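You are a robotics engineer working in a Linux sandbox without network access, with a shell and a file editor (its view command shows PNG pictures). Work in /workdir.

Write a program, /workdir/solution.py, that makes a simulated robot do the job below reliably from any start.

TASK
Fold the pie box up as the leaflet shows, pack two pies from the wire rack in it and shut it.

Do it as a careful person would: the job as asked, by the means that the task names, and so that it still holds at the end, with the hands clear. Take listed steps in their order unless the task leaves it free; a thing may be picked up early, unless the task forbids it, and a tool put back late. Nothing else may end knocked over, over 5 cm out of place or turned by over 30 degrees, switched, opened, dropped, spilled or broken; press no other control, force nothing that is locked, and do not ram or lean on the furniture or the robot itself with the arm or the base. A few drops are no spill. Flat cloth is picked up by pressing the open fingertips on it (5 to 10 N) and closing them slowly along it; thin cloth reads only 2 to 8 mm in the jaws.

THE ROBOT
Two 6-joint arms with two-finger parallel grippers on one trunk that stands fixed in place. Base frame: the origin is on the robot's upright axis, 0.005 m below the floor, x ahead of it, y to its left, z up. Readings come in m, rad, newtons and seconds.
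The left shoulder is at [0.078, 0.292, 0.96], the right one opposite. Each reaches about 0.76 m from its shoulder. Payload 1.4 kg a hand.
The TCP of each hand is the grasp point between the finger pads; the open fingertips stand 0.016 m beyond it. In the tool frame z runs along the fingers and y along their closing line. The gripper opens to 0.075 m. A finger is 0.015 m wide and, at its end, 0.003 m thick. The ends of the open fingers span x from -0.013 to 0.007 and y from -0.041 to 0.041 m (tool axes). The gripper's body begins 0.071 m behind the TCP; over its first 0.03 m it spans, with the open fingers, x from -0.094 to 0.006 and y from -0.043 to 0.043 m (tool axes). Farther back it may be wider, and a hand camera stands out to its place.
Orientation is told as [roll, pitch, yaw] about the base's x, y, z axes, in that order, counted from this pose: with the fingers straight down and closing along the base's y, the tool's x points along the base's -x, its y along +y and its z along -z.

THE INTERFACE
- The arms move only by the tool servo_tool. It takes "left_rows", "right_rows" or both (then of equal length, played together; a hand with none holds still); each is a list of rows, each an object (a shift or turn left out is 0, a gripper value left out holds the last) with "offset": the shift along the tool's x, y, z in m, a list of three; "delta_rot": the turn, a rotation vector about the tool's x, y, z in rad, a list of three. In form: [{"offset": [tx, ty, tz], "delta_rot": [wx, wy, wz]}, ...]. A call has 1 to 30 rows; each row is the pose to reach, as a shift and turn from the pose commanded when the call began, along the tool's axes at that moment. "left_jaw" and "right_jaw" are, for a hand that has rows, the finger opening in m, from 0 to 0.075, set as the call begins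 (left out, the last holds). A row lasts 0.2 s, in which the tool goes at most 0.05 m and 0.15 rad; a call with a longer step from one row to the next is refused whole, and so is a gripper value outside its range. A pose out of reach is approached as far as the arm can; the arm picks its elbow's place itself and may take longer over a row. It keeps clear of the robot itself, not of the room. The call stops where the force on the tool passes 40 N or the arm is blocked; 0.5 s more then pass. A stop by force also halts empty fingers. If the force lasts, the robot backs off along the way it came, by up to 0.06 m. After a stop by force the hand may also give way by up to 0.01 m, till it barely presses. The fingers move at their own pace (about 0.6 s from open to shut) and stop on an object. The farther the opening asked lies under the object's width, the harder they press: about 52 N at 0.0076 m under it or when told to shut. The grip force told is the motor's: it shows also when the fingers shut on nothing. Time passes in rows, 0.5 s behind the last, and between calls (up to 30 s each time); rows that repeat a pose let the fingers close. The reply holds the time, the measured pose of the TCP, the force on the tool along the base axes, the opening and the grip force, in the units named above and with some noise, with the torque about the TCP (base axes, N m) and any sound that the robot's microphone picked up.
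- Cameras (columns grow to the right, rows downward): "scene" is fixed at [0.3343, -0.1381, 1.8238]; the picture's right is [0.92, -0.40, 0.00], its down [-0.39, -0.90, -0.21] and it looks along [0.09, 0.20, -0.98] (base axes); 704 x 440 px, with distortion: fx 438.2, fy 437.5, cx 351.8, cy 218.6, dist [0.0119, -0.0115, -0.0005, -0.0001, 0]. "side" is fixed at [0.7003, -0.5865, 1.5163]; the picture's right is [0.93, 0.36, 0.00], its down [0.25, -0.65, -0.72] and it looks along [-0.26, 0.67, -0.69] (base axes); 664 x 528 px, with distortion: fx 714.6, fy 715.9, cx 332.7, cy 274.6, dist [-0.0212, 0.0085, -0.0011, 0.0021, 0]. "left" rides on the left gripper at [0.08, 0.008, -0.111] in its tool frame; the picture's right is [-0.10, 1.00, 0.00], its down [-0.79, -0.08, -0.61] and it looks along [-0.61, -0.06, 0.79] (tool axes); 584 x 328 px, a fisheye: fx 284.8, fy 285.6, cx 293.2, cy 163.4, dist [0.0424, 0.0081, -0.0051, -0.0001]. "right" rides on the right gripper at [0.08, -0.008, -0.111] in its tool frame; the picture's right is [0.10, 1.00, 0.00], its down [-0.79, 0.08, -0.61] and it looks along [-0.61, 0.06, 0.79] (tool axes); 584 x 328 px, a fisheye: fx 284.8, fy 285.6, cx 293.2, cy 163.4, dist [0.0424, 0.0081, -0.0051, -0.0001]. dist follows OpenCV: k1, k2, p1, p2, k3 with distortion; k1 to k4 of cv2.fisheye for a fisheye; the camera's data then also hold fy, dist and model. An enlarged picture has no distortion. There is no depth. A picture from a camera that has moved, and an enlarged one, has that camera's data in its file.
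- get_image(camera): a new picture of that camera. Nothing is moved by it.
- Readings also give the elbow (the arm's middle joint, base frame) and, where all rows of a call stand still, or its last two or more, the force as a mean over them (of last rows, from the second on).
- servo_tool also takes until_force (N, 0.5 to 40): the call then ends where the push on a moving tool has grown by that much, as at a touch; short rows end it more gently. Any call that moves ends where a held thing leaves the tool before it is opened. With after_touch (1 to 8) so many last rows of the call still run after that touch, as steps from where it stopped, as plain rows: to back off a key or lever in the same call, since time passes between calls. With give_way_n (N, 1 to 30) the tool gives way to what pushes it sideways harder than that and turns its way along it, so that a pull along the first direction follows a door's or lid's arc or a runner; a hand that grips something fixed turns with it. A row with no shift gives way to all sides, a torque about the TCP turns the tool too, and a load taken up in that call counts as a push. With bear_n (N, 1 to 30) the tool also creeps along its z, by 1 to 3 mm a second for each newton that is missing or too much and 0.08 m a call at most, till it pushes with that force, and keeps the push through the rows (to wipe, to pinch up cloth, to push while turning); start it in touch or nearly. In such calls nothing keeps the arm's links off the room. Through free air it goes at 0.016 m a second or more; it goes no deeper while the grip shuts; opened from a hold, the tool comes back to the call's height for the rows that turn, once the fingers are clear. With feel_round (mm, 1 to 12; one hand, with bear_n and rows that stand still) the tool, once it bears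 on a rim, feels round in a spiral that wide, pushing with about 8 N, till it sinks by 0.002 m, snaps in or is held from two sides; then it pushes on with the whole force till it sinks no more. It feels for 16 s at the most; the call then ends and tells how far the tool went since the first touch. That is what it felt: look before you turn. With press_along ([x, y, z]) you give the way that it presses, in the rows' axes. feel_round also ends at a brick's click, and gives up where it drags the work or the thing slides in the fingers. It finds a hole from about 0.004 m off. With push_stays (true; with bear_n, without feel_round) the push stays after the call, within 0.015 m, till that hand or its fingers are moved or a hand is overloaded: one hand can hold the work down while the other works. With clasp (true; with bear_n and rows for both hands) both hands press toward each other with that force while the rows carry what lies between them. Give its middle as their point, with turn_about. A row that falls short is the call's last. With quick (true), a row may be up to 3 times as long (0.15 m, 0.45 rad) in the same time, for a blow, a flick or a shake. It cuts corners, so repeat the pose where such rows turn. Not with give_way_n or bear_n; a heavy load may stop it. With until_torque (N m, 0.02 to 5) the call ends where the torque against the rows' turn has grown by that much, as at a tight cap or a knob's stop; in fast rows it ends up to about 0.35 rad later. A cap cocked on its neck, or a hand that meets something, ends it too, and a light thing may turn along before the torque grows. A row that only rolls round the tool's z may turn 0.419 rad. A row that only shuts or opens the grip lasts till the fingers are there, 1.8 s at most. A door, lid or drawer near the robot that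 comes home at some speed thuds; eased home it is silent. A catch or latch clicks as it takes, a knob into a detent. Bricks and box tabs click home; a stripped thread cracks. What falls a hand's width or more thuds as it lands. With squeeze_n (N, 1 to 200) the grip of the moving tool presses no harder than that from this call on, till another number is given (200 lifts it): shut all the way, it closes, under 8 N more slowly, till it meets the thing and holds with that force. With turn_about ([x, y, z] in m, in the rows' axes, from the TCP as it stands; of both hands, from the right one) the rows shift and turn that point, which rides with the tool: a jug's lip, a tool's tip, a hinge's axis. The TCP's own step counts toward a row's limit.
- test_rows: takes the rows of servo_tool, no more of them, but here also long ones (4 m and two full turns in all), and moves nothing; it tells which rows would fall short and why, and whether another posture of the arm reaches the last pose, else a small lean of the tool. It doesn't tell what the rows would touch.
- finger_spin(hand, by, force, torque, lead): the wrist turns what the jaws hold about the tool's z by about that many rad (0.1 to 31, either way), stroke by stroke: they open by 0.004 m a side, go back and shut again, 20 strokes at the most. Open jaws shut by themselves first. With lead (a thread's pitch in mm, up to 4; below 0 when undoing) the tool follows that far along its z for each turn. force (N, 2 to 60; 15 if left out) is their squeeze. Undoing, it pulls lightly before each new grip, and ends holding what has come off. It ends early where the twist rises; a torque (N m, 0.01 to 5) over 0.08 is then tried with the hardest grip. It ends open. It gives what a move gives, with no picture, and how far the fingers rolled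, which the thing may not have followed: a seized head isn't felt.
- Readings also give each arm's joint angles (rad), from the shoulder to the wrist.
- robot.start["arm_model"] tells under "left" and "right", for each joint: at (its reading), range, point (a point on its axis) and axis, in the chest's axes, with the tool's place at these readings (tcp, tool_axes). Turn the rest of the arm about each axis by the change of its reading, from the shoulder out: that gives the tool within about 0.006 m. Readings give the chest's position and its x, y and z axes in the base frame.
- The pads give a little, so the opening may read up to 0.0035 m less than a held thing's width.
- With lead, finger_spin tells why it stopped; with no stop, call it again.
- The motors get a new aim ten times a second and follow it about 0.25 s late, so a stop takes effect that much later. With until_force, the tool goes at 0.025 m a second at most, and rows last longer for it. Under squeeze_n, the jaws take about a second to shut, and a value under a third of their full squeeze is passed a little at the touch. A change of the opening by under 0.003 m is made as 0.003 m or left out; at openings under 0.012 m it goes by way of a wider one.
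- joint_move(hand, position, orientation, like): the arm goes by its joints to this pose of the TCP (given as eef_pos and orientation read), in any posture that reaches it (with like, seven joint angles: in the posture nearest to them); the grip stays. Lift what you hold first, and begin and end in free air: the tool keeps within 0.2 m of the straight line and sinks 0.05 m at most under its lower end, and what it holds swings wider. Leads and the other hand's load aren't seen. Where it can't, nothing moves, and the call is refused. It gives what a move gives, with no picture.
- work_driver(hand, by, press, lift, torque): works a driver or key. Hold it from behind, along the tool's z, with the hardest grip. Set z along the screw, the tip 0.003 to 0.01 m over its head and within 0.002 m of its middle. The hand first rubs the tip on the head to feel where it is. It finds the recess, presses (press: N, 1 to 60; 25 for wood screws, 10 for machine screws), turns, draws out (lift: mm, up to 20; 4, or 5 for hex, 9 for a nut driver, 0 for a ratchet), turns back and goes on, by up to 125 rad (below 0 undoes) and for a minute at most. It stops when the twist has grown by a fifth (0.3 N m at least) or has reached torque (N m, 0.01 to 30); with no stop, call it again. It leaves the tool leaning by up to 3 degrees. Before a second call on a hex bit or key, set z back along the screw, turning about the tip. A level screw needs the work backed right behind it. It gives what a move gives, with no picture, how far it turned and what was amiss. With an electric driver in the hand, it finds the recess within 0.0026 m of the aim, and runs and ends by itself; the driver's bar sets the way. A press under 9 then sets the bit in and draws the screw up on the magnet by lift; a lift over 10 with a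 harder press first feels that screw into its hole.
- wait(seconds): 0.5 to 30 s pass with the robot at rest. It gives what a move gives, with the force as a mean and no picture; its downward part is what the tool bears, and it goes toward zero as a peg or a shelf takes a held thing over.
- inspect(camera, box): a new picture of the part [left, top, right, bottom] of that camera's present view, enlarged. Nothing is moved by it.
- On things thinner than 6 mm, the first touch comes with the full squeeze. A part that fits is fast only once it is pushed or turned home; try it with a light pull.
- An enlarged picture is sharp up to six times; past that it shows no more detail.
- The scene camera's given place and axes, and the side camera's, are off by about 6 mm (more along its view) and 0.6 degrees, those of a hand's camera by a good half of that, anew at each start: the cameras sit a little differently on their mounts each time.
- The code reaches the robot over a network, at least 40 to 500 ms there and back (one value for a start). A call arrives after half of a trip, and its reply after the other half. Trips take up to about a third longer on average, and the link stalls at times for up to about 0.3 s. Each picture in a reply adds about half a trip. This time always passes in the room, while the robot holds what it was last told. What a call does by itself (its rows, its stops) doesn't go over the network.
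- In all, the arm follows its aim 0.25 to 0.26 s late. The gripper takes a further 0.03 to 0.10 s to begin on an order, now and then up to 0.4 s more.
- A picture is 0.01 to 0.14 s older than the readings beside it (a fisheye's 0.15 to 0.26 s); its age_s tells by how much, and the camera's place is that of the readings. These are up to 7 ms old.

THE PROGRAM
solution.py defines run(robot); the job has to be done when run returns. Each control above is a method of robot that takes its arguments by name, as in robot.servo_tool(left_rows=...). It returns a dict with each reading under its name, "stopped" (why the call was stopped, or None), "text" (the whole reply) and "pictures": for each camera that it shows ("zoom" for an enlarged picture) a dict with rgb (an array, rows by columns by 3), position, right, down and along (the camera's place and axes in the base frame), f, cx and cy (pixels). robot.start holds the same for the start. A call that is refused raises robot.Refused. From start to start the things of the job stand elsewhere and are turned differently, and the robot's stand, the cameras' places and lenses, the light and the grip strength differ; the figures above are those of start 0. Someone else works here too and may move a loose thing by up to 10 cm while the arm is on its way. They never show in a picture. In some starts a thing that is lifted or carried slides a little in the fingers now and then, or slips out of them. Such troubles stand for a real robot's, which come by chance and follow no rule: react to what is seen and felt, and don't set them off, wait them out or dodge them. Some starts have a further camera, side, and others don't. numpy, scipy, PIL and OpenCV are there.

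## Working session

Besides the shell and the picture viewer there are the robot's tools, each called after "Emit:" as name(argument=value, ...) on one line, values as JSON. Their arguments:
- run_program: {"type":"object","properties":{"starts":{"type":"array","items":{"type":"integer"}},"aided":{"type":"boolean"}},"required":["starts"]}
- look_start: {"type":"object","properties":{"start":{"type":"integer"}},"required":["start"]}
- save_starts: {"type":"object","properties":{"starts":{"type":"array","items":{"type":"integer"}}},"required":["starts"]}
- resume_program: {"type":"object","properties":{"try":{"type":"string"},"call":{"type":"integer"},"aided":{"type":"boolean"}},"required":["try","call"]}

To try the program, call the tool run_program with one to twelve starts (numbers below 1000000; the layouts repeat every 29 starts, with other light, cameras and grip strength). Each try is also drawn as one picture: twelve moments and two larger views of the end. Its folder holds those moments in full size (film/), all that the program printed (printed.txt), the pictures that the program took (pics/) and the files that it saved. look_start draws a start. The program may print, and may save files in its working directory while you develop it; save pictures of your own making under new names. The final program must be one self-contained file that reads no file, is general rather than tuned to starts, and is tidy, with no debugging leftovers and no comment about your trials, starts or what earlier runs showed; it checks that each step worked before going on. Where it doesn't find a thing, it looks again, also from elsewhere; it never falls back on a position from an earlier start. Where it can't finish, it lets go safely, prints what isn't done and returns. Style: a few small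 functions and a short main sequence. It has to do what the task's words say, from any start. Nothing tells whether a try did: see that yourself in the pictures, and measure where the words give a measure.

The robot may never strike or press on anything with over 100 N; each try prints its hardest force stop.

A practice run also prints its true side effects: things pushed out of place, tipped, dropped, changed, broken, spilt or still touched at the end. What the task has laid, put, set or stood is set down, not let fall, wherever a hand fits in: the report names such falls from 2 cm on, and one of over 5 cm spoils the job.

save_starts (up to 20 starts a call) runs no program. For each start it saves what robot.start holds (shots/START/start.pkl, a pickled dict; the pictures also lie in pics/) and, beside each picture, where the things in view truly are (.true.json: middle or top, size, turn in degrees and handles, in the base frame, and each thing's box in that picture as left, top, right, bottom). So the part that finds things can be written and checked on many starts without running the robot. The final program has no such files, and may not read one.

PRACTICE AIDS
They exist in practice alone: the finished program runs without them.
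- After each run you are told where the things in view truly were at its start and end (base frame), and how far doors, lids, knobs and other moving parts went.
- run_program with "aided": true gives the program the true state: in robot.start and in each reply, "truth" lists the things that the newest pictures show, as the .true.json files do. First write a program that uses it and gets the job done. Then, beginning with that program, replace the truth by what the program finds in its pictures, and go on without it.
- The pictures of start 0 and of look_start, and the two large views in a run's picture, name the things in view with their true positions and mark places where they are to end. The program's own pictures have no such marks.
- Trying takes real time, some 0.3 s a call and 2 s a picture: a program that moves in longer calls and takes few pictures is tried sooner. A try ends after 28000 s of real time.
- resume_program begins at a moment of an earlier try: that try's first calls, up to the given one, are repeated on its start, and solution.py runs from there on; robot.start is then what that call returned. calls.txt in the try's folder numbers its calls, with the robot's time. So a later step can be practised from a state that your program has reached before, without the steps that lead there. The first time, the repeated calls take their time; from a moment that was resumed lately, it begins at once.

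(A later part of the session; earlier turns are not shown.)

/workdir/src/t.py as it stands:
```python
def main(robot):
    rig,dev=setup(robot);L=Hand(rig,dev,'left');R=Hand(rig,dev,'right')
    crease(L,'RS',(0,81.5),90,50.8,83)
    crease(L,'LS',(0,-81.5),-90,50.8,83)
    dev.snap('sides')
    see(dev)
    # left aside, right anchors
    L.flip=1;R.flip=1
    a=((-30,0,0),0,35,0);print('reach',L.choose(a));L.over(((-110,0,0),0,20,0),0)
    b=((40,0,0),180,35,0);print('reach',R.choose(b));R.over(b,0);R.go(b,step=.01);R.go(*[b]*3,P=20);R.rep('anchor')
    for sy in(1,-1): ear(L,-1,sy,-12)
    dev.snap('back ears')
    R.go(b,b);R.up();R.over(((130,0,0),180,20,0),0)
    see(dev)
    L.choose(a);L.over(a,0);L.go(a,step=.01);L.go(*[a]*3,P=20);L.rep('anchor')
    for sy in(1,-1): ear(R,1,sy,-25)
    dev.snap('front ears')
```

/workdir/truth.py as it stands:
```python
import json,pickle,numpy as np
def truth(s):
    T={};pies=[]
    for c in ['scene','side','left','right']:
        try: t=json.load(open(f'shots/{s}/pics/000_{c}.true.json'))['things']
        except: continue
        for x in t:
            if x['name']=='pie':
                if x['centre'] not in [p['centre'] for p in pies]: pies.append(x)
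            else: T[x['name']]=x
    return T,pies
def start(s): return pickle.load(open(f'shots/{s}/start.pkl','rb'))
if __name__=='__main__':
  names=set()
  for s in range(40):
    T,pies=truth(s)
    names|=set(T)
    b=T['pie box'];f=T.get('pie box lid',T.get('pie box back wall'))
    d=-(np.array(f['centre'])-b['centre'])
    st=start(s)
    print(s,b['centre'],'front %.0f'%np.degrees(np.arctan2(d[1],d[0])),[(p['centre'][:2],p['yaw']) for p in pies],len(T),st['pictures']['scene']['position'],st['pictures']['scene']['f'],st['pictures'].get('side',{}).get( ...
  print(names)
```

```bash
cd /workdir && cat s/g_fold.py; cat t.py dev.py build.py last.sh
```

```text
# ---------------------------------------------------------------- folding

FLIPS = (1, -1)
SIDES = ("left side", "right side")
EARS = ("left front ear", "right front ear", "left back ear", "right back ear")
FRONT = ("front wall", "wall top", "inner wall")
LID = ("back wall", "lid", "flap", "left wing", "right wing")


def other(hand):
    return HANDS[hand == "left"]


def upright(pitch, *rest):
    return (pitch / 60) ** 2


def holder(rig, hand, x, y, spin, roll, pitch):
    """Shut fingers that hold the blank down at a spot."""
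    spot = place(rig.box.frame, [x, y, 0])
    frame = pose(rz(heading(spot - rig.arms[hand].foot) + 90 + spin), spot)
    return fingers(frame, (0, 0, 0), roll, 0, pitch, 1, -1)


def holding_plans(rig, hand, xs, touching=()):
    def aims(*way):
        aim = holder(rig, hand, *way)
        return [aim, raised(aim, 50)]
    return rig.plans(hand, aims, xs, (-35, 0, 35), (-90, -45, 0, 45, 90), (-35, -18, 0, 18, 35), (0, 15, 30),
                     touching=touching, down=20, dislike=lambda x, y, spin, roll, pitch: (y / 150) ** 2 + (roll ** 2 + pitch ** 2) / 8000)


def either(rig, aims_of, *choices, **options):
    return sorted((plan for hand in HANDS for plan in rig.plans(hand, aims_of, *choices, **options)), key=lambda plan: plan.cost)


def pair(rig, aims_of, choices, spots, **options):
    """The best plans for either hand to do a move while the other holds the blank down at one of the spots."""
    works = [rig.plans(hand, aims_of, *choices, **options) for hand in HANDS]
    pairs = [best(work, holding_plans(rig, other(work[0].hand), spots)) for work in works if work]
    if not pairs:
        raise Trouble("out of reach")
    return min(pairs, key=lambda plans: plans[0])[1:]


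def hold_down(rig, plan, start, along=0, down=20):
    """One hand holds the blank down while the other gets ready."""
    aim = holder(rig, plan.hand, *plan.way)
    rig.approach(**{plan.hand: raised(aim, 10), other(plan.hand): start})
    rig.press(plan.hand, aim, (along, 0, -down))


def lift_edge(rig, hand, aim, edge, rolled):
    """One fingertip holds the flat card down; the other is squeezed against the edge and lifts it as the hand rolls."""
    foot = edge - 71.3
    rig.press(hand, aim(foot, 0, -2.6, 72), (0, 0, -20), beside=aim(foot - 2, 10, -2.6, 75))
    rig.grip(hand, 0, squeeze=8)
    rig.move(hand, *[aim(foot + 1 + 8 * part, 0, rolled * part, 70.5 - 8 * part)
                     for part in np.linspace(0, 1, round(rolled / 2.5))], push=(0, 0, -20), jaw=0, squeeze=16)
    rep("lifted", hand)
    rig.move(hand, *[aim(foot + 9, 3, rolled - 2, rig.arms[hand].jaw)] * 2)
    rig.move(hand, aim(foot + 3, 10, rolled - 7, 66), aim(foot, 12, 0, 72), jaw=75)


def bend_edge(rig, hand, aim, edge, length, rolled):
    """Span the panel from its crease to its edge and roll the hand."""
    width = edge + 12
    rig.press(hand, aim(-5, 0, -2.6, width), (0, 0, -11), beside=aim(-8, 10, -2.6, width + 6))
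    rig.move(hand, aim(-2, 0, rolled, rig.grip(hand, 0, squeeze=13)), push=(0, 0, -8), swing=0.08)
    rig.wait(2)
    rep("bent", hand)
    width = rig.arms[hand].jaw
    eased = max(0.62 * rolled - 11 - 0.38 * np.degrees(np.arccos(min(width / length, 1))), 0)
    rig.move(hand, aim(-2, 1, eased, width))
    rig.move(hand, *[aim(width / 3 - 25, 8, eased, 60 + width / 4)] * 2, aim(width / 2 - 30, 12, 0, 75), jaw=75)


def overbend(rig, hand, aim, length, angle):
    """One fingertip holds the card down inside while the other closes and pushes the panel far over."""
    foot, reach = -length - 10, length - 9
    span = np.array([reach * cos(angle) - foot, reach * sin(angle)])
    steps = [(33, width) for width in np.linspace(length + 13, norm(span) + 6, 6)] + [(min(heading(span), 33), norm(span))]
    rig.press(hand, aim(foot, 0, -2.6, 72), (0, 0, -16), beside=aim(foot + 4, 10, -2.6, 75))
    for roll, width in steps:
        rig.move(hand, aim(foot, 0, roll, width), push=(0, 0, -22), jaw=width, swing=0.07)
        rep("over", hand)
    rig.wait(4)
    for width in (38, 50, 62, 75):
        rig.move(hand, aim(foot, 0, 33, width), push=(0, 0, -14), jaw=width)
    rig.move(hand, aim(foot + 4, 10, 0, 75))


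def crease(rig, name, wanted):
    """Bend a panel of the lying blank a stage farther toward the angle that it shall keep, with one hand."""
    hinge, length, angle = rig.box.hinge(name), rig.box.length(name), rig.box.angles[name]
    if name == "wall top":
        length, angle = length + rig.box.length("inner wall"), angle + rig.box.angles["inner wall"]
    edge, needed = length * cos(angle) + CARD * sin(angle), 1.58 * wanted + 14
    if angle < 7:
        rolled = 36 if name == "wall top" else 22.5
        keys, stroke, *values = [(edge - 73, 10, 0, 75), (edge - 62, 0, rolled, 62)], lift_edge, edge, rolled
    elif angle < 60:
        rolled = np.clip(needed - 30, 20, 48)
        keys, stroke, *values = [(-8, 10, 0, edge + 18), (-2, 0, rolled, edge)], bend_edge, edge, length, rolled
    else:
        keys, stroke, *values = [(-length, 20, 0, 75), (-length - 10, 0, 33, 30)], overbend, length, needed
    _, plan = best(either(rig, lambda *way: [fingers(hinge, (x, 0, z), *rest, *way, -1) for x, z, *rest in keys],
                          (0, -10, 10, 20), FLIPS, touching=(name,), down=22, dislike=lambda pitch, flip: abs(pitch) / 20))

    def aim(x, z, roll, width):
        return fingers(hinge, (x, 0, z), roll, width, *plan.way, -1)
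    rig.approach(**{plan.hand: aim(*keys[0])})
    stroke(rig, plan.hand, aim, *values)


def sprung(angle):
    """The angle that a crease keeps after it was held at this one."""
    return 0.63 * (angle - 14)


def pinch(box, name, grip, flip, askew=0, width=3):
    """Jaws on the two faces of a panel.

    A grip tells how far from the crease and how far along it the fingers end, and from which side they come.
    """
    angle, (radius, along, side) = box.angles[name], grip
    return fingers(box.hinge(name), (radius * cos(angle), along, radius * sin(angle)), max(angle, askew) - 90, width,
                   side * flip, flip)


def shift_box(rig, frame):
    """Take the box by a standing side and slide it to another place."""
    boxes = [Box(one, rig.box.angles) for one in through([rig.box.frame, frame], 40, 0.2)]

    def aims(name, side, flip):
        return [pinch(box, name, (24, 0, side), flip) for box in boxes]
    _, plan = best(either(rig, aims, SIDES, (0, 15, -15, 30, -30), FLIPS, touching=SIDES))
    steps = aims(*plan.way)
    rig.approach(**{plan.hand: drawn_back(steps[0], 45)._replace(width=34)})
    rig.move(plan.hand, steps[0])
    rig.grip(plan.hand, 0)
    rig.move(plan.hand, *[raised(aim, 3) for aim in steps], steps[-1], step=12, swing=0.06)
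    rig.grip(plan.hand, 25)
    rig.move(plan.hand, drawn_back(steps[-1], 45))
    rig.box = boxes[-1]


def tip_box(rig, name, end):
    """Take the box by a side and tip it over a wall's crease, so that the table folds that wall."""
    hinge = rig.box.hinge(name)
    boxes = [Box(hinge @ pose(ry(angle)) @ inv(hinge) @ rig.box.frame, {**rig.box.angles, name: angle})
             for angle in np.linspace(0, end, 7)]

    def aims(side, along, lean, flip):
        return [pinch(box, side, (18, along, lean), flip) for box in boxes]
    _, plan = best(either(rig, aims, SIDES, (0, -20, 20), (0, 15, -15, 30, -30), FLIPS, touching=SIDES,
                          also=boxes[-1].solids(set(PANELS) - set(FRONT + LID))))
    steps = aims(*plan.way)
    rig.approach(**{plan.hand: drawn_back(steps[0], 50)._replace(width=34)})
    rig.move(plan.hand, steps[0])
    rig.grip(plan.hand, 0)
    rig.force(plan.hand, *steps[1:], steps[-1])
    rig.wait(2)
    rig.move(plan.hand, *steps[::-1], swing=0.08)
    rep("down", plan.hand, snap=True)
    rig.grip(plan.hand, 25)
    rig.move(plan.hand, drawn_back(steps[0], 50))
    rig.box.angles[name] = sprung(end)


def turn_panel(rig, name, end, grips, spots, before={}, during={}):
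    """Take a panel by its faces and turn it about its crease while the other hand holds the blank down.

    Jaws that start askew turn the panel as they shut, which spares the wrist some of the turn.
    """
    start = rig.box.angles[name]

    def aims(grip, flip, askew, count=5):
        taken = rig.box.folded({**before, name: max(start, askew)})
        return [pinch(rig.box, name, grip, flip, askew, 34 + 0.8 * askew)] + [
            pinch(taken.folded({**during, name: end}, part), name, grip, flip, askew) for part in np.linspace(0, 1, count)]
    work, hold = pair(rig, aims, (grips, FLIPS, (0, 25, 45)), spots, touching=(name, PANELS[name].parent),
                      dislike=lambda grip, flip, askew: grips.index(grip) / 20 + askew / 150)
    ready, taken, *turned = aims(*work.way, 10)
    hold_down(rig, hold, drawn_back(ready, 45), down=16)
    rig.move(work.hand, ready)
    rep("ready", work.hand, snap=True)
    rig.move(work.hand, taken, step=8, jaw=20 + work.way[2] / 4)
    rig.grip(work.hand, 0)
    rep("shut", work.hand)
    rig.move(work.hand, *turned, swing=0.13)
    rig.force(work.hand, turned[-1], turned[-1])
    rig.wait(2)
    rep("turned", work.hand, snap=True)
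    held, rig.box = rig.box.folded({**before, **during, name: end}), rig.box.folded({name: sprung(end)})
    eased = [pinch(held.folded(rig.box.angles, part), name, *work.way) for part in np.linspace(0, 1, 9)]
    rig.move(work.hand, *eased, swing=0.14)
    rig.grip(work.hand, 16)
    rig.move(work.hand, drawn_back(eased[-1], 45))


def fold_ear(rig, name):
    side, up = PANELS[name].parent, np.sign(rig.box.hinge(name)[2, 1])
    turn_panel(rig, name, 140, [(40, 0, up * (90 + lean)) for lean in (0, -10, 10, -20, 20, -30)],
               (-200, -150, -95, -30, 30, 95, 160), before={side: max(rig.box.angles[side], 84)})


# The upper fingertip (x, z), the hand's roll and its opening, from the front wall's crease.
CURL = [(120, 22, -35, 0), (90, 22, -40, 0), (76, 52, -45, 15), (57, 73, -45, 30), (34, 86, -45, 44), (12, 90, -45, 44),
        (-3, 90, -43, 44), (-13, 83, -40, 44), (-17, 72, -35, 44), (-18, 62, -30, 44), (-20, 55, -25, 50), (-25, 52, -20, 56),
        (-32, 51, -15, 62), (-39, 47, -10, 70), (-41, 40, -6, 74), (-39, 33, -3, 70), (-36, 27, 0, 65), (-33, 21, 0, 59),
        (-29, 16, 0, 51), (-26, 12, 0, 45)]


def roll_front(rig):
    """One finger holds the front wall up, the other rolls the inner wall over the ears; a pinch takes its tabs to the slots."""
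    def aims(*way, path=CURL):
        return [fingers(rig.box.hinge("front wall"), (x, 0, z), roll, width, *way, -1) for x, z, roll, width in path]
    _, work, hold = best(rig.plans("right", lambda *way: aims(*way)[::3], (-10, 0, 10, 20, 30), FLIPS,
                                   touching=FRONT + EARS[:2], dislike=upright),
                         holding_plans(rig, "left", (-45, -32, -20)))
    steps = aims(*work.way)
    hold_down(rig, hold, drawn_back(steps[0], 25), down=22)
    rig.force("right", *steps)
    rig.move("right", *aims(*work.way, path=[(-8, 10, 0, 10)]), jaw=30)
    rig.grip("right", 0)
    rep("pinch", "right")
    rig.grip("right", 30)


def press_tabs(rig):
    """Press on the wall's top over each tab."""
    for y in (-40, 40):
        def aims(roll, flip):
            return [fingers(rig.box.hinge("front wall") @ pose(rz(90), [-3.2, y, 52]), (0, 0, 0), roll, 0, 0, flip)]
        _, plan = best(either(rig, aims, (0, -15, 15), FLIPS, touching=FRONT + EARS, down=22, dislike=upright))
        aim, = aims(*plan.way)
        rig.approach(**{plan.hand: raised(aim, 15)})
        rig.press(plan.hand, aim, (0, 0, -12))
        rig.move(plan.hand, aim, aim, push=(0, 0, -24))
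        rep("tab", plan.hand)
        rig.move(plan.hand, aim, aim, raised(aim, 15))
look=true_look
def main(robot):
    rig=setup(robot);rig.adrift=True
    shift_box(rig,pose(rz(-92),[365,125,rig.box.frame[2,3]]));look(rig)
    for name,want in(('left wing',92),('flap',101)):
        for i in range(5):
            if rig.box.angles[name]>want-5: break
            crease(rig,name,want);look(rig)
    tip_box(rig,'back wall',60);look(rig)
import pickle,time,re,traceback
np.set_printoptions(precision=3,suppress=True,linewidth=200)
_LOG=[];_ST={};_print=print
def print(*a):
    _LOG.append(' '.join(map(str,a)));open('log.txt','w').write('\n'.join(_LOG)+'\n')
SH={'left side':'LS','right side':'RS','left front ear':'LF','right front ear':'RF','left back ear':'LB','right back ear':'RB','front wall':'FW','wall top':'WT','inner wall':'IW','back wall':'BW','lid':'LID','flap':'FL','left wing':'LW','right wing':'RW'}
TN={'flap':'lid flap','left wing':'left lid wing','right wing':'right lid wing'}
class D: led=0;ang={};told={};B=None;ims=[];rig=None;n=0;things={};pies=[];tilt=0;calls=0;shots=[]
def upd(r):
    T={t['name']:t for t in r.get('truth',[])};D.things.update(T)
    D.pies=[t for t in r.get('truth',[]) if t['name']=='pie'] or D.pies
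    D.ang.update({k:T['pie box '+TN.get(k,k)]['now'] for k in SH if 'pie box '+TN.get(k,k) in T})
    if 'pie box' in T:
        b=T['pie box'];y0=heading(D.B[:3,0]) if D.B is not None else heading(D.rig.box.frame[:3,0]) if D.rig.box else -65
        D.tilt=b['tilt'];D.B=pose(rz((b['yaw']-y0)%180-90+y0),np.array([*b['centre'][:2],(b['centre'][2]+sum(b['foot_top_z']))/3])*1000)
def note(rig,r):
    D.rig=rig;upd(r)
    _ST[round(r['time'],2)]={h:[getattr(a,k).round(5).tolist() for k in('order','goal','load','slack')] for h,a in rig.arms.items()}|{'ang':dict(D.ang),'B':None if D.B is None else D.B.round(4).tolist()}
    ex=[l for l in r['text'].split('\n') if not re.match(r'(time|left_|right_|chest|left joints|right joints|truth)',l)]
    ex+=[l for l in r['text'].split('\n') if re.search('click|sound|heard|thud',l) and l not in ex]
    if ex and not r.get('pictures'): print('NOTE',[e[:150] for e in ex])
def led(rig,h):
    a=rig.arms[h];tool,pts,ax=a.chain(a.joints);F=np.array(rig.reply[h+'_contact_force']);M=np.array(rig.reply[h+'_torque'])
    o=a.joints-(ax*(np.cross(tool[:3,3]-pts,F)/1000+M)).sum(-1)/STIFFNESS
    return ((o-a.order)*1000).round(),(a.chain(o)[0]-a.chain(a.order)[0])[:3,3].round()
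SNAP=[0,0]
def rep(label='',*hs,plain=False,**k):
    o=label;f=lambda v:' '.join('%d'%round(x) for x in v);rig=D.rig
    if not plain:
        o+=' t%.0f'%rig.reply['time']
        if D.B is not None:
            d=inv(rig.box.frame)@D.B;ch={k:v for k,v in D.ang.items() if abs(v-D.told.get(k,0))>1.9};D.told.update(ch)
            o+=' [%s] %.0f/%.0f |'%(f(d[:3,3]),heading(d[:3,0]),D.tilt)+' '.join('%s%.0f'%(SH[k],v) for k,v in ch.items())
        for h in hs: a=rig.arms[h];R=rig.box.frame[:3,:3].T;o+=' |e[%s] w%.0f P[%s]'%(f(R@(place(a.now(),[0,0,16])-place(a.true(a.goal),[0,0,16]))),a.jaw,f(R@a.push(a.load+a.goal-a.joints,[0,0,14])))+(' %s %s'%led(rig,h) if D.led else '')
    print(o)
    if k.get('snap') and SNAP[0]:
        SNAP[1]+=1
        if SNAP[1]%SNAP[0]==0: snap(label,**SNAP[2])
def snap(label='',cam='side',p=(0,0,30),half=160):
    rig=D.rig
    if cam in HANDS: r=rig.robot.get_image(camera=cam);im=r['pictures'][cam]['rgb']
    else:
        cam=cam if cam in D.start['pictures'] else 'scene'
        c=D.start['pictures'][cam];d=place(inv(camera_pose(c))@rig.box.frame,p);u,v=pixels(c,d);h=half*c['f']/d[2];H,W=(c.get('shape') or c['rgb'].shape)[:2]
        r=rig.robot.inspect(camera=cam,box=[int(max(0,u-h)),int(max(0,v-h*H/W)),int(min(W,u+h)),int(min(H,v+h*H/W))]);im=r['pictures']['zoom']['rgb']
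    upd(r)
    im=cv2.resize(im[...,::-1],None,fx=400/im.shape[1],fy=400/im.shape[1],interpolation=cv2.INTER_AREA);im=cv2.copyMakeBorder(im,0,400,0,0,0)[:316].copy()
    cv2.putText(im,label,(3,13),0,0.4,(0,255,255),1);D.ims.append(im)
    L=D.ims+[0*im]*(-len(D.ims)%4 if len(D.ims)>4 else 0);cv2.imwrite('snaps.jpg',np.vstack([np.hstack(L[i:i+4]) for i in range(0,len(L),4)]))
def true_look(rig,*a,**k):
    rig.approach()
    for c in('side','scene'):
        if c in D.start['pictures']: upd(rig.robot.get_image(camera=c));note(rig,{**rig.reply,'truth':[]})
    rig.box=Box(D.B.copy());rig.box.angles.update(D.ang)
    if abs(D.B[2,3]-BOX0[2][3])<1.5: rig.box.frame[2,3]=BOX0[2][3]
    rep('look')
def setup(robot):
    class R0: start=START
    D.start=START;rig=D.rig=Rig(R0);rig.robot=robot;D.B=np.array(BOX0)
    for h in HANDS: rig.arms[h].error=np.array(CAL[h])
    rig.read(robot.start);rig.box=Box(D.B.copy());rig.box.angles.update(D.ang)
    ts=[t for t in STATES if t<robot.start['time']+0.3]
    if ts and robot.start['time']>0:
        print('resume',robot.start['time'],max(ts))
        for h,a in rig.arms.items(): a.order,a.goal,a.load,a.slack=map(np.array,STATES[max(ts)][h])
        D.ang={**STATES[max(ts)].get('ang',{}),**D.ang};rig.box.angles.update(D.ang)
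        if STATES[max(ts)].get('B'): D.B=np.array(STATES[max(ts)]['B']);upd(robot.start);rig.box.frame=pose(rz(heading(D.B[:3,0])),D.B[:3,3])
    return rig
def run(robot):
    try: main(robot)
    except Exception as e: print('EXC',repr(e),[(f.name,f.lineno) for f in traceback.extract_tb(e.__traceback__)])
    pickle.dump(_ST,open('states.pkl','wb'))
import sys,pickle,numpy as np,os,glob
from truth import start
from cal1 import truebox
s=int(sys.argv[1]);st=start(s);C=pickle.load(open('CAL.pkl','rb'))
S={k:v for k,v in st.items() if k not in('pictures','text')}
S['pictures']={c:{**{k:(v.tolist() if isinstance(v,np.ndarray) else v) for k,v in p.items() if k!='rgb'},'shape':p['rgb'].shape} for c,p in st['pictures'].items()}
src=''.join(open(f).read() for f in sorted(glob.glob('s/[a-y]_*.py'))+['dev.py','t.py'])
K=np.ones(39);K[:3]=K[18:36]=1000;B=truebox(s);B[:3,3]*=1000
src+=f"\nSTART={S!r}\nCAL={ {h:(K*C[s,h]).tolist() for h in('left','right')}!r}\nBOX0={B.tolist()!r}\n"
ST={}
for r in os.environ.get('FROM','').split():
    N=pickle.load(open(glob.glob(f'runs/{r}_start{s}/states.pkl')[0],'rb'));ST={t:v for t,v in ST.items() if t<min(N)+.01};ST={**N,**ST}
src+=f"STATES={ST!r}\n"
open('solution.py','w').write(src);compile(src,'s','exec')
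d=$(ls -dt runs/*/ | head -1); echo $d; cut -c1-230 $d/log.txt | sed 's/\. /  /g; s/\.\]/]/g; s/  */ /g; s/\[ /[/g; s/-0 /0 /g; s/ tilt 0//'; rm -f v/s.jpg; [ -f $d/snaps.jpg ] && cp $d/snaps.jpg v/s.jpg; date
tail -1 $d/calls.txt
```

```bash
cd /workdir; sh last.sh; cat sim.py loc.py
```

```text
runs/054_start1/
resume 937.0 936.0
plan 0.00 [('l', 0.0, ('right side', 15, 1))]
look t961 [0 0 0] -0/0 |LS89 RS89 LB74 RB80 RW92 LF90 RF90 FW89 WT90 IW89
plan 0.09 [('l', 0.09, (0, -1))]
lifted t984 [0 0 0] -0/0 |LW37 |e[0 5 0] w60 P[0 -2 -20]
look t995 [0 0 0] 0/0 |LW14
plan 0.34 [('l', 0.34, (0, -1))]
bent t1021 [1 1 0] 0/0 |LW53 |e[1 3 -1] w38 P[0 -1 -8]
look t1032 [0 0 0] -0/0 |LW21
plan 0.35 [('l', 0.35, (0, -1))]
bent t1059 [1 0 0] -0/0 |LW78 |e[1 4 1] w31 P[0 -2 -9]
look t1071 [0 0 0] -0/0 |LW37
plan 0.42 [('l', 0.42, (0, 1))]
bent t1095 [-2 4 0] -1/0 |LW110 |e[-2 3 6] w19 P[1 -2 -10]
look t1106 [0 0 0] -0/0 |LW62
plan 0.12 [('l', 0.12, (0, -1))]
over t1122 [0 0 0] -0/0 |LW106 |e[1 -1 -1] w55 P[0 -2 -21]
over t1123 [0 0 0] -0/0 |LW112 |e[1 -1 -1] w50 P[0 -1 -21]
over t1125 [0 0 0] -0/0 |LW119 |e[1 -1 -1] w45 P[0 -1 -21]
over t1127 [0 0 0] -0/0 |LW127 |e[1 -1 -1] w39 P[0 -1 -21]
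over t1128 [0 0 0] -0/0 |LW135 |e[1 -1 -1] w34 P[0 -1 -21]
over t1130 [0 0 0] -0/0 |LW144 |e[1 -2 -1] w30 P[0 -1 -21]
over t1131 [0 0 0] -0/0 |LW156 |e[1 -3 -1] w23 P[0 0 -21]
look t1152 [0 0 0] -0/0 |LW92
plan 0.14 [('l', 0.14, (0, 1))]
lifted t1174 [1 0 0] -0/0 |FL36 |e[1 -1 -2] w55 P[-2 0 -18]
look t1183 [0 0 0] -0/0 |FL16
plan 0.88 [('l', 0.88, (10, 1))]
bent t1205 [-2 0 0] -0/0 |FL75 RW89 |e[-2 1 6] w29 P[-2 1 -10]
look t1215 [0 0 0] -0/0 |FL32
plan 0.82 [('l', 0.82, (10, 1))]
bent t1236 [-2 0 0] -0/0 |FL116 |e[5 1 -6] w14 P[-1 0 -6]
look t1246 [0 0 0] -0/0 |FL65
plan 0.27 [('l', 0.27, (0, 1))]
over t1260 [-2 0 0] -0/0 |FL108 |e[0 -1 -1] w56 P[-2 0 -21]
over t1262 [-2 0 0] -0/0 |FL117 |e[-1 -1 -1] w49 P[-2 0 -20]
over t1263 [-2 0 0] -0/0 |FL125 |e[-1 0 -1] w43 P[-2 0 -21]
over t1265 [-2 0 0] -0/0 |FL135 |e[-1 0 -1] w37 P[-1 0 -21]
over t1266 [-2 0 0] -0/0 |FL144 |e[-1 -1 -1] w31 P[-1 0 -21]
over t1268 [-2 0 0] -0/0 |FL155 |e[-1 0 -1] w24 P[-1 0 -21]
over t1270 [-2 0 0] -0/0 |FL172 |e[-4 -1 0] w19 P[0 0 -21]
look t1289 [0 0 0] -0/0 |FL102
plan 5.92 [('l', 5.92, ('right side', -20, 0, 1))]
force t1302 [-4 1 12] -0/9 |BW7 |e[-1 0 2] w2 P[1 0 -1]
force t1304 [-7 1 28] -0/19 |BW13 LID6 |e[-2 1 6] w2 P[2 0 -4]
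force t1306 [-10 1 38] 1/24 |LID10 |e[3 1 3] w2 P[3 1 -5]
force t1308 [-21 0 47] -1/30 |LB77 BW15 LID14 |e[3 0 3] w2 P[3 1 -7]
force t1311 [-35 2 51] -0/33 |BW18 |e[0 3 0] w2 P[1 1 -5]
force t1313 [-45 3 59] -0/39 |LB79 BW22 LID18 WT88 IW91 |e[1 1 2] w2 P[1 0 -5]
force t1314 [-45 2 58] -0/39 | |e[1 1 1] w2 P[1 0 -5]
down t1322 [-12 1 24] -0/20 |BW8 LID4 |e[-1 1 13] w2 P[0 1 -5]
look t1332 [0 0 0] -0/0 |BW6 LID2
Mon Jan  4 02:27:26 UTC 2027
610 1333.4 s get_image
"""Local stand-in for the robot, built from measured values (dev only)."""
import mujoco,numpy as np,cv2
from scipy.spatial import ConvexHull
from truth import start,truth
from cal1 import truebox
exec(''.join(open(f'src/{f}.py').read() for f in ['a_geo','b_arm','c_cam']))
def mir(P,sx,sy): return [(x*sx,y*sy) for x,y in P]
def band(a,b,w,w2=None): w2=w2 or w;return [(a,-w),(b,-w2),(b,w2),(a,w)]
EAR=[(65.7,84.5),(124.5,84.5),(124.5,120.5),(104.7,130.3),(65.7,130.3)]
WING=[(-240.8,77),(-225.3,119.8),(-173.8,119.8),(-145,102),(-135.9,94.5),(-129,85),(-127.2,77)]
PAN={'base':(None,0,0,band(-69,69,81.5)),'FW':('base',(69,0),0,band(69,120,82.7)),'WT':('FW',(120,0),0,band(120,126.5,79)),'IW':('WT',(126.5,0),0,band(126.5,173.8,79,76)),
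'BW':('base',(-69,0),180,band(-69,-120.2,81.5)),'LID':('BW',(-120.2,0),180,band(-120.2,-248,77)),'FL':('LID',(-248,0),180,band(-248,-291,72.3,60.4))}
for n,sy in(('L',-1),('R',1)):
    PAN[n+'S']=('base',(0,81.5*sy),90*sy,mir([(-66,81.5),(66,81.5),(66,132.3),(-66,132.3)],1,sy))
    PAN[n+'F']=(n+'S',(65.7,0),0,mir(EAR,1,sy));PAN[n+'B']=(n+'S',(-65.7,0),180,mir(EAR,-1,sy));PAN[n+'W']=('LID',(0,77*sy),90*sy,mir(WING,1,sy))
def S(a): return ' '.join('%.6g'%x for x in np.ravel(a))
def Q(R): return S(np.roll(Rotation.from_matrix(R).as_quat(),1))
class Refused(Exception): pass
class Sim:
    Refused=Refused
    def __init__(s,n=1,B=None,k=7.3,mu=1.0,mucard=.45,tau=5,ang={},rest={},pies=False,film=0,tipmu=.7):
        st=s.start=start(n);s.B0=B=truebox(n) if B is None else B;s.tau=tau;s.A={h:Arm(h,st) for h in HANDS};meshes=[];s.hull={}
        def mesh(nm,V,extra):
            meshes.append(f'<mesh name="{nm}" vertex="{S(V)}"/>');return f'<geom name="{nm}" type="mesh" mesh="{nm}" {extra}/>'
        def panel(nm):
            par,at,out,P=PAN[nm];P=np.array(P)*MM;x=f'<body name="{nm}"'
            if par:
                d=rz(out)[:2,0];u=(P-np.array(at)*MM)@d;w=np.ptp(P[u<1e-4]@[-d[1],d[0]])
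                x+=f'><joint name="{nm}" pos="{S([*np.array(at)*MM,0])}" axis="{S([d[1],-d[0],0])}" stiffness="{k*w}" damping="{k*w*.01}" frictionloss="{k*w*.017}" armature="2e-5"/>'
            else: x+=f' pos="{S(B[:3,3])}" quat="{Q(B[:3,:3])}"><joint name="box" type="free" armature="0.0002"/>'
            x+=mesh(nm,[[*p,z] for p in P for z in(-.0016,.0016)],f'density="300" friction="{mucard}" contype="1" conaffinity="15" rgba=".7 .65 .55 1"')
            return x+''.join(panel(c) for c in PAN if PAN[c][0]==nm)+'</body>'
        def arm(h):
            a=s.A[h];T,p,ax=a.chain(SQUARE);x='';col=f'contype="{2 if h=="left" else 4}" conaffinity="{13 if h=="left" else 11}"';ends=[*p,place(T,[-.044,0,-.125])]
            for i in range(6):
                x+=f'<body name="{h}{i}" gravcomp="1"><joint name="{h}{i}" pos="{S(p[i])}" axis="{S(ax[i])}" ref="{SQUARE[i]}" damping="{[5,5,5,.7,.7,.7][i]}" armature="{.032 if i<3 else .004}" frictionloss="{STIFFNESS[i]*(LAG_UP-LAG_DOWN)[i]/2}" solreffriction=".005 1" solimpfriction=".999 .9999 .001"/>'
                x+=f'<geom name="{h}{i}" type="capsule" fromto="{S([ends[i],ends[i+1]])}" size=".034" mass="{[.2,*LINK_MASS][i]}" {col} rgba=".85 .85 .9 1"/>'
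            x+=f'<body name="{h}" gravcomp="1" pos="{S(T[:3,3])}" quat="{Q(T[:3,:3])}"><geom name="{h}body" type="box" pos="-.044 0 -.088" size=".05 .043 .017" mass=".1" {col} rgba=".3 .3 .3 1"/><geom name="{h}palm" type="box" pos="-.044 0 -.065" size=".03 .043 .007" mass=".01" {col} rgba=".3 .3 .3 1"/><geom name="{h}cam" type="box" pos=".086 0 -.121" euler="0 -.66 0" size=".021 .021 .013" mass=".05" {col} rgba=".3 .3 .5 1"/><geom name="{h}stalk" type="box" pos=".03 0 -.125" size=".05 .01 .005" mass=".01" {col} rgba=".3 .3 .3 1"/>'
            for sg in(1,-1):
                sec=[(15,-5.5,3.2),(11,-7,3.8),(-12,-29,7.5),(-52,-70,20),(-60,-75,20)];V=[[[xx*MM,sg*y*MM,z*MM] for xx in(x0,6.5) for y in(0,t)] for z,x0,t in sec]
                x+=f'<body name="{h}f{sg}" gravcomp="1"><joint name="{h}f{sg}" type="slide" axis="0 {sg} 0" range="0 .04" solreflimit=".005 1" armature="1" damping="60"/>'
                for j,(W,m) in enumerate([(V[0]+V[1],tipmu),(V[1]+V[2],mu),(V[2]+V[3]+V[4],mu)]): x+=mesh(f'{h}f{sg}_{j}',W,f'mass=".01" friction="{m}" {col} rgba=".2 .2 .2 1"')
                x+='</body>'
            return x+'</body>'*7
        z=B[2,3]-.0016
        w=f'<geom name="table" type="plane" pos="0 0 {z}" size="2 2 .1" friction=".45" contype="8" conaffinity="0"/><geom name="torso" type="box" pos=".04 0 .855" size=".11 .25 .035" contype="8" conaffinity="0"/>'+panel('base')+arm('left')+arm('right')
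        if pies:
            for y in(-.031,.031): w+=f'<body pos="{S(place(B,[-.002,y,.0155]))}" quat="{Q(B[:3,:3])}"><freejoint/><geom name="pie{y}" type="box" size=".047 .025 .0135" mass=".08" friction=".6" contype="1" conaffinity="15" rgba=".9 .5 .2 1"/></body>'
        xml=f'''<mujoco><compiler angle="radian"/><option timestep=".0025" integrator="implicitfast" cone="elliptic" impratio="50"/><default><geom solref=".005 1" solimp=".99 .999 .001"/></default><asset>{''.join(meshes)}</asset><worldbody>{w}</worldbody>
<contact>{''.join(f'<exclude body1="{a}" body2="{b}"/>' for a,b in [('base','IW')])}</contact>
<equality>{''.join(f'<joint joint1="{h}f1" joint2="{h}f-1" solref=".005 1" solimp=".99 .999 .001"/>' for h in HANDS)}{''.join(f'<joint joint1="{j}" polycoef="1.5708 0 0 0 0" active="false" solref=".005 1" solimp=".99 .999 .001"/>' for j in('FW','WT','IW'))}</equality>
<actuator>{''.join(''.join(f'<position joint="{h}{i}" kp="{STIFFNESS[i]}"/>' for i in range(6))+f'<position joint="{h}f1" kp="19000" forcerange="-104 104"/>' for h in HANDS)}</actuator></mujoco>'''
        m=s.m=mujoco.MjModel.from_xml_string(xml);d=s.d=mujoco.MjData(m)
        s.names=[n for n in PAN if n!='base'];s.qi=np.array([m.joint(n).qposadr[0] for n in s.names])
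        for n,v in {**rest,**ang}.items(): d.joint(n).qpos=np.radians(v)
        for n,v in rest.items(): m.qpos_spring[m.joint(n).qposadr[0]]=np.radians(v)
        s.thmax=m.qpos_spring[s.qi]/.64+.244;s.ji=[m.joint(n).id for n in s.names];s.My=m.jnt_stiffness[s.ji]*.244
        s.qa={h:m.joint(h+'0').qposadr[0] for h in HANDS};s.ca={'left':0,'right':7};s.jaw={h:.075 for h in HANDS};s.sq={h:200 for h in HANDS}
        for h in HANDS: s.put(h,s.A[h].zero)
        s.n=0;s.frames=[];s.film=film;s.label='';s.peak={};s.click=False;mujoco.mj_forward(m,d)
    def put(s,h,q,w=.075):
        s.d.qpos[s.qa[h]:s.qa[h]+8]=[*q,w/2,w/2];s.d.ctrl[s.ca[h]:s.ca[h]+7]=[*q,w/2];s.A[h].order=q.copy();s.jaw[h]=w
    def q(s,h): return s.d.qpos[s.qa[h]:s.qa[h]+6].copy()
    def box(s): b=s.d.body('base');return pose(b.xmat.reshape(3,3),b.xpos)
    def ang(s): return dict(zip(s.names,np.degrees(s.d.qpos[s.qi])))
    def contacts(s):
        o={};f=np.zeros(6)
        for i,c in enumerate(s.d.contact):
            mujoco.mj_contactForce(s.m,s.d,i,f);k=(s.m.geom(c.geom1).name.split('_')[0],s.m.geom(c.geom2).name.split('_')[0]);o[k]=o.get(k,0)+c.frame.reshape(3,3).T@f[:3]
        return o
    def tick(s):
        m,d=s.m,s.d;dt=.025
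        for h in HANDS:
            i=s.ca[h]+6;e=s.jaw[h]/2-d.ctrl[i];v=.0625 if e>0 or s.sq[h]>60 else max(.0065,s.sq[h]*.0004)
            if e<0 and -d.actuator_force[i]/2>s.sq[h]: s.jaw[h]=2*d.ctrl[i];e=0
            d.ctrl[i]+=np.clip(e,-v*dt,v*dt)
        th=d.qpos[s.qi];s.thmax=np.maximum(s.thmax,th);el=.244+.4*(s.thmax-.244);r=np.clip(m.qpos_spring[s.qi],th-el,th+.2);m.qpos_spring[s.qi]=r+np.maximum((th-.244)*2/3-r,0)*dt/s.tau;m.jnt_stiffness[s.ji]=s.My/el
        a=s.ang()
        if not s.click and abs(a['FW']-90)<6 and a['FW']+a['WT']+a['IW']>264 and place(inv(s.box()),d.body('IW').xpos+d.body('IW').xmat.reshape(3,3)@[.1767,0,0])[0]>.0595: s.click=True;d.eq_active[2:]=1
        mujoco.mj_step(m,d,10)
        if round(d.time/dt)%4==0:
            for k,f in s.contacts().items(): s.peak[k]=max(s.peak.get(k,0),norm(f))
        if s.film and round(d.time/dt)%round(s.film/dt)==0: s.snap()
    def reply(s):
        r={'time':s.d.time,'stopped':None,'text':'time'}
        for h in HANDS: r.update({h+'_joint angles':np.insert(s.q(h),2,0).round(3),h+'_grip_width':2*s.d.qpos[s.qa[h]+6],h+'_grasp_force':max(0,-s.d.actuator_force[s.ca[h]+6]/2),h+'_contact_force':np.zeros(3)})
        return r
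    def wait(s,seconds):
        for _ in range(int(seconds*40)): s.tick()
        return s.reply()
    def servo_tool(s,**k):
        s.n+=1;tr={};s.wait(.2)
        for h,a in s.A.items():
            if h+'_rows' not in k: continue
            R=k[h+'_rows'];assert len(R)<=30
            T=a.chain(a.order)[0]@pose(turn([r.get('delta_rot',[0,0,0]) for r in R]),[r.get('offset',[0,0,0]) for r in R]);q=a.inverse(T);q=q+(q-a.inverse(a.chain(q)[0]))
            tr[h]=np.vstack([a.order,q]);a.order=q[-1];s.sq[h]=k.get('squeeze_n',s.sq[h])
            if h+'_jaw' in k: s.jaw[h]=k[h+'_jaw'] or -.008;s.d.ctrl[s.ca[h]+6]=s.d.qpos[s.qa[h]+6]
        for t in np.arange(1,len(R)*8+21)/8:
            for h in tr: s.d.ctrl[s.ca[h]:s.ca[h]+6]=[np.interp(t-.6,range(len(R)+1),c) for c in tr[h].T]
            s.tick()
        for h in tr:
            if len(R)==1 and h+'_jaw' in k:
                while abs(s.jaw[h]/2-s.d.ctrl[s.ca[h]+6])>1e-5: s.tick()
        return s.reply()
    def joint_move(s,hand,position,orientation,like):
        a=s.A[hand];q0=a.order;a.order=np.array(like)[JOINTS]
        for t in np.linspace(0,1,40): s.d.ctrl[s.ca[hand]:s.ca[hand]+6]=q0+(a.order-q0)*t;s.tick()
        return s.wait(.5)
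    def draw(s,az=0,el=0,at=(0,0,.05),sc=900,W=320,H=230,hide=()):
        V=inv(s.B0@pose(rz(az)@rx(-90-el),at));m,d=s.m,s.d;im=np.full((H,W,3),235,np.uint8);Z=np.full((H,W),9.);yy,xx=np.mgrid[:H,:W]
        for g in range(2,m.ngeom):
            if m.geom(g).name in hide: continue
            if g not in s.hull:
                t,sz=m.geom_type[g],m.geom_size[g]
                if t==7: i=m.geom_dataid[g];P=m.mesh_vert[m.mesh_vertadr[i]:][:m.mesh_vertnum[i]].astype(float)
                elif t==6: P=np.array([[a,b,c] for a in(-1,1) for b in(-1,1) for c in(-1,1)])*sz
                else: P=np.array([[sz[0]*np.cos(a),sz[0]*np.sin(a),c*(sz[1]+sz[0]*.6)] for a in np.arange(8)*np.pi/4 for c in(-1,1)])
                E=np.unique(ConvexHull(P).equations.round(4),axis=0);s.hull[g]=(P,[(e[:3],np.abs(P@e[:3]+e[3])<2e-4) for e in E])
            P,F=s.hull[g];T=V@pose(d.geom_xmat[g].reshape(3,3),d.geom_xpos[g]);P=place(T,P)
            for n,i in F:
                n=T[:3,:3]@n
                if n[2]>-.02: continue
                uv=cv2.convexHull((P[i,:2]*sc+[W/2,H/2]).round().astype(np.int32));mk=cv2.polylines(cv2.fillConvexPoly(np.zeros((H,W),np.uint8),uv,1),[uv],True,2);j=mk>0
                z=np.clip((n@P[i][0]-n[0]*(xx[j]-W/2)/sc-n[1]*(yy[j]-H/2)/sc)/n[2],P[i,2].min(),P[i,2].max());o=z<Z[j];y,x=yy[j][o],xx[j][o];Z[y,x]=z[o]
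                im[y,x]=np.clip(m.geom_rgba[g][2::-1]*255*(1.05-.35*n@[.4,.8,.4])*np.where(mk[y,x]==2,.6,1)[:,None],0,255)
        return im
    views=[dict(az=15,el=25)]
    def snap(s,label=''):
        im=np.vstack([s.draw(**v) for v in s.views]);cv2.putText(im,'%.0f %s'%(s.d.time,label),(3,12),0,.4,(0,0,200));s.frames.append(im)
    def save(s,n=4):
        if s.frames: L=s.frames+[0*s.frames[0]]*(-len(s.frames)%n);cv2.imwrite('v/s.jpg',np.vstack([np.hstack(L[i:i+n]) for i in range(0,len(L),n)]))
from sim import *
import time,traceback,glob
def load(sim,quiet=False,noise=0,seed=0,snap=0):
    G={};exec(compile(''.join(open(f).read() for f in sorted(glob.glob('s/[a-y]_*.py'))),'sol','exec'),G);rng=np.random.default_rng(seed)
    G['note']=lambda *a:None;G['PLAY'][:]=0;G['ERROR_MEAN'][:]=0
    rig=G['Rig'](sim);told=sim.ang();cnt=[0];sim.log=[]
    for a in rig.arms.values(): a.error[:3]=rng.normal(size=3)*noise
    def rep(label='',*hs,plain=False,**k):
        o=label
        if not plain:
            d=inv(sim.B0)@sim.box();A=sim.ang();f=lambda v:' '.join('%d'%round(x) for x in v);ch={k:v for k,v in A.items() if abs(v-told[k])>1.9};told.update(ch)
            o+=' t%.0f [%s] %.0f/%.0f |'%(sim.d.time,f(d[:3,3]*1e3),heading(d[:3,0]),np.degrees(np.arccos(min(1,d[2,2]))))+' '.join('%s%.0f'%kv for kv in ch.items())+' CLICK'*(sim.click and 'IW' in ch)
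            for h in hs: a=rig.arms[h];o+=' |e[%s] w%.0f'%(f(sim.B0[:3,:3].T@(place(a.now(),[0,0,16])-place(a.true(a.goal),[0,0,16]))),a.jaw)
            o+=' |'+' '.join('%s:%s %.0f'%(*k,norm(v)) for k,v in sim.contacts().items() if norm(v)>1.4 and not(k[0]=='table' and k[1] in PAN)).replace('left','l').replace('right','r')
        sim.log.append(o)
        if not quiet: print(o)
        if k.get('snap') and snap:
            cnt[0]+=1
            if cnt[0]%snap==0: sim.snap(label)
    def look(rig,*a,**k):
        B=sim.box();rig.box=G['Box'](pose(rz(heading(B[:3,0])+rng.normal()*noise*.4),B[:3,3]*1000+rng.normal(size=3)*noise*[1,1,0]));A=sim.ang()
        rig.box.angles.update({n:A[k]+rng.normal()*noise*1.5*(A[k]>3) for n,k in SH.items()})
    G['look']=look;G['rep']=rep;look(rig)
    return G,rig
SH={'left side':'LS','right side':'RS','left front ear':'LF','right front ear':'RF','left back ear':'LB','right back ear':'RB','front wall':'FW','wall top':'WT','inner wall':'IW','back wall':'BW','lid':'LID','flap':'FL','left wing':'LW','right wing':'RW'}
```

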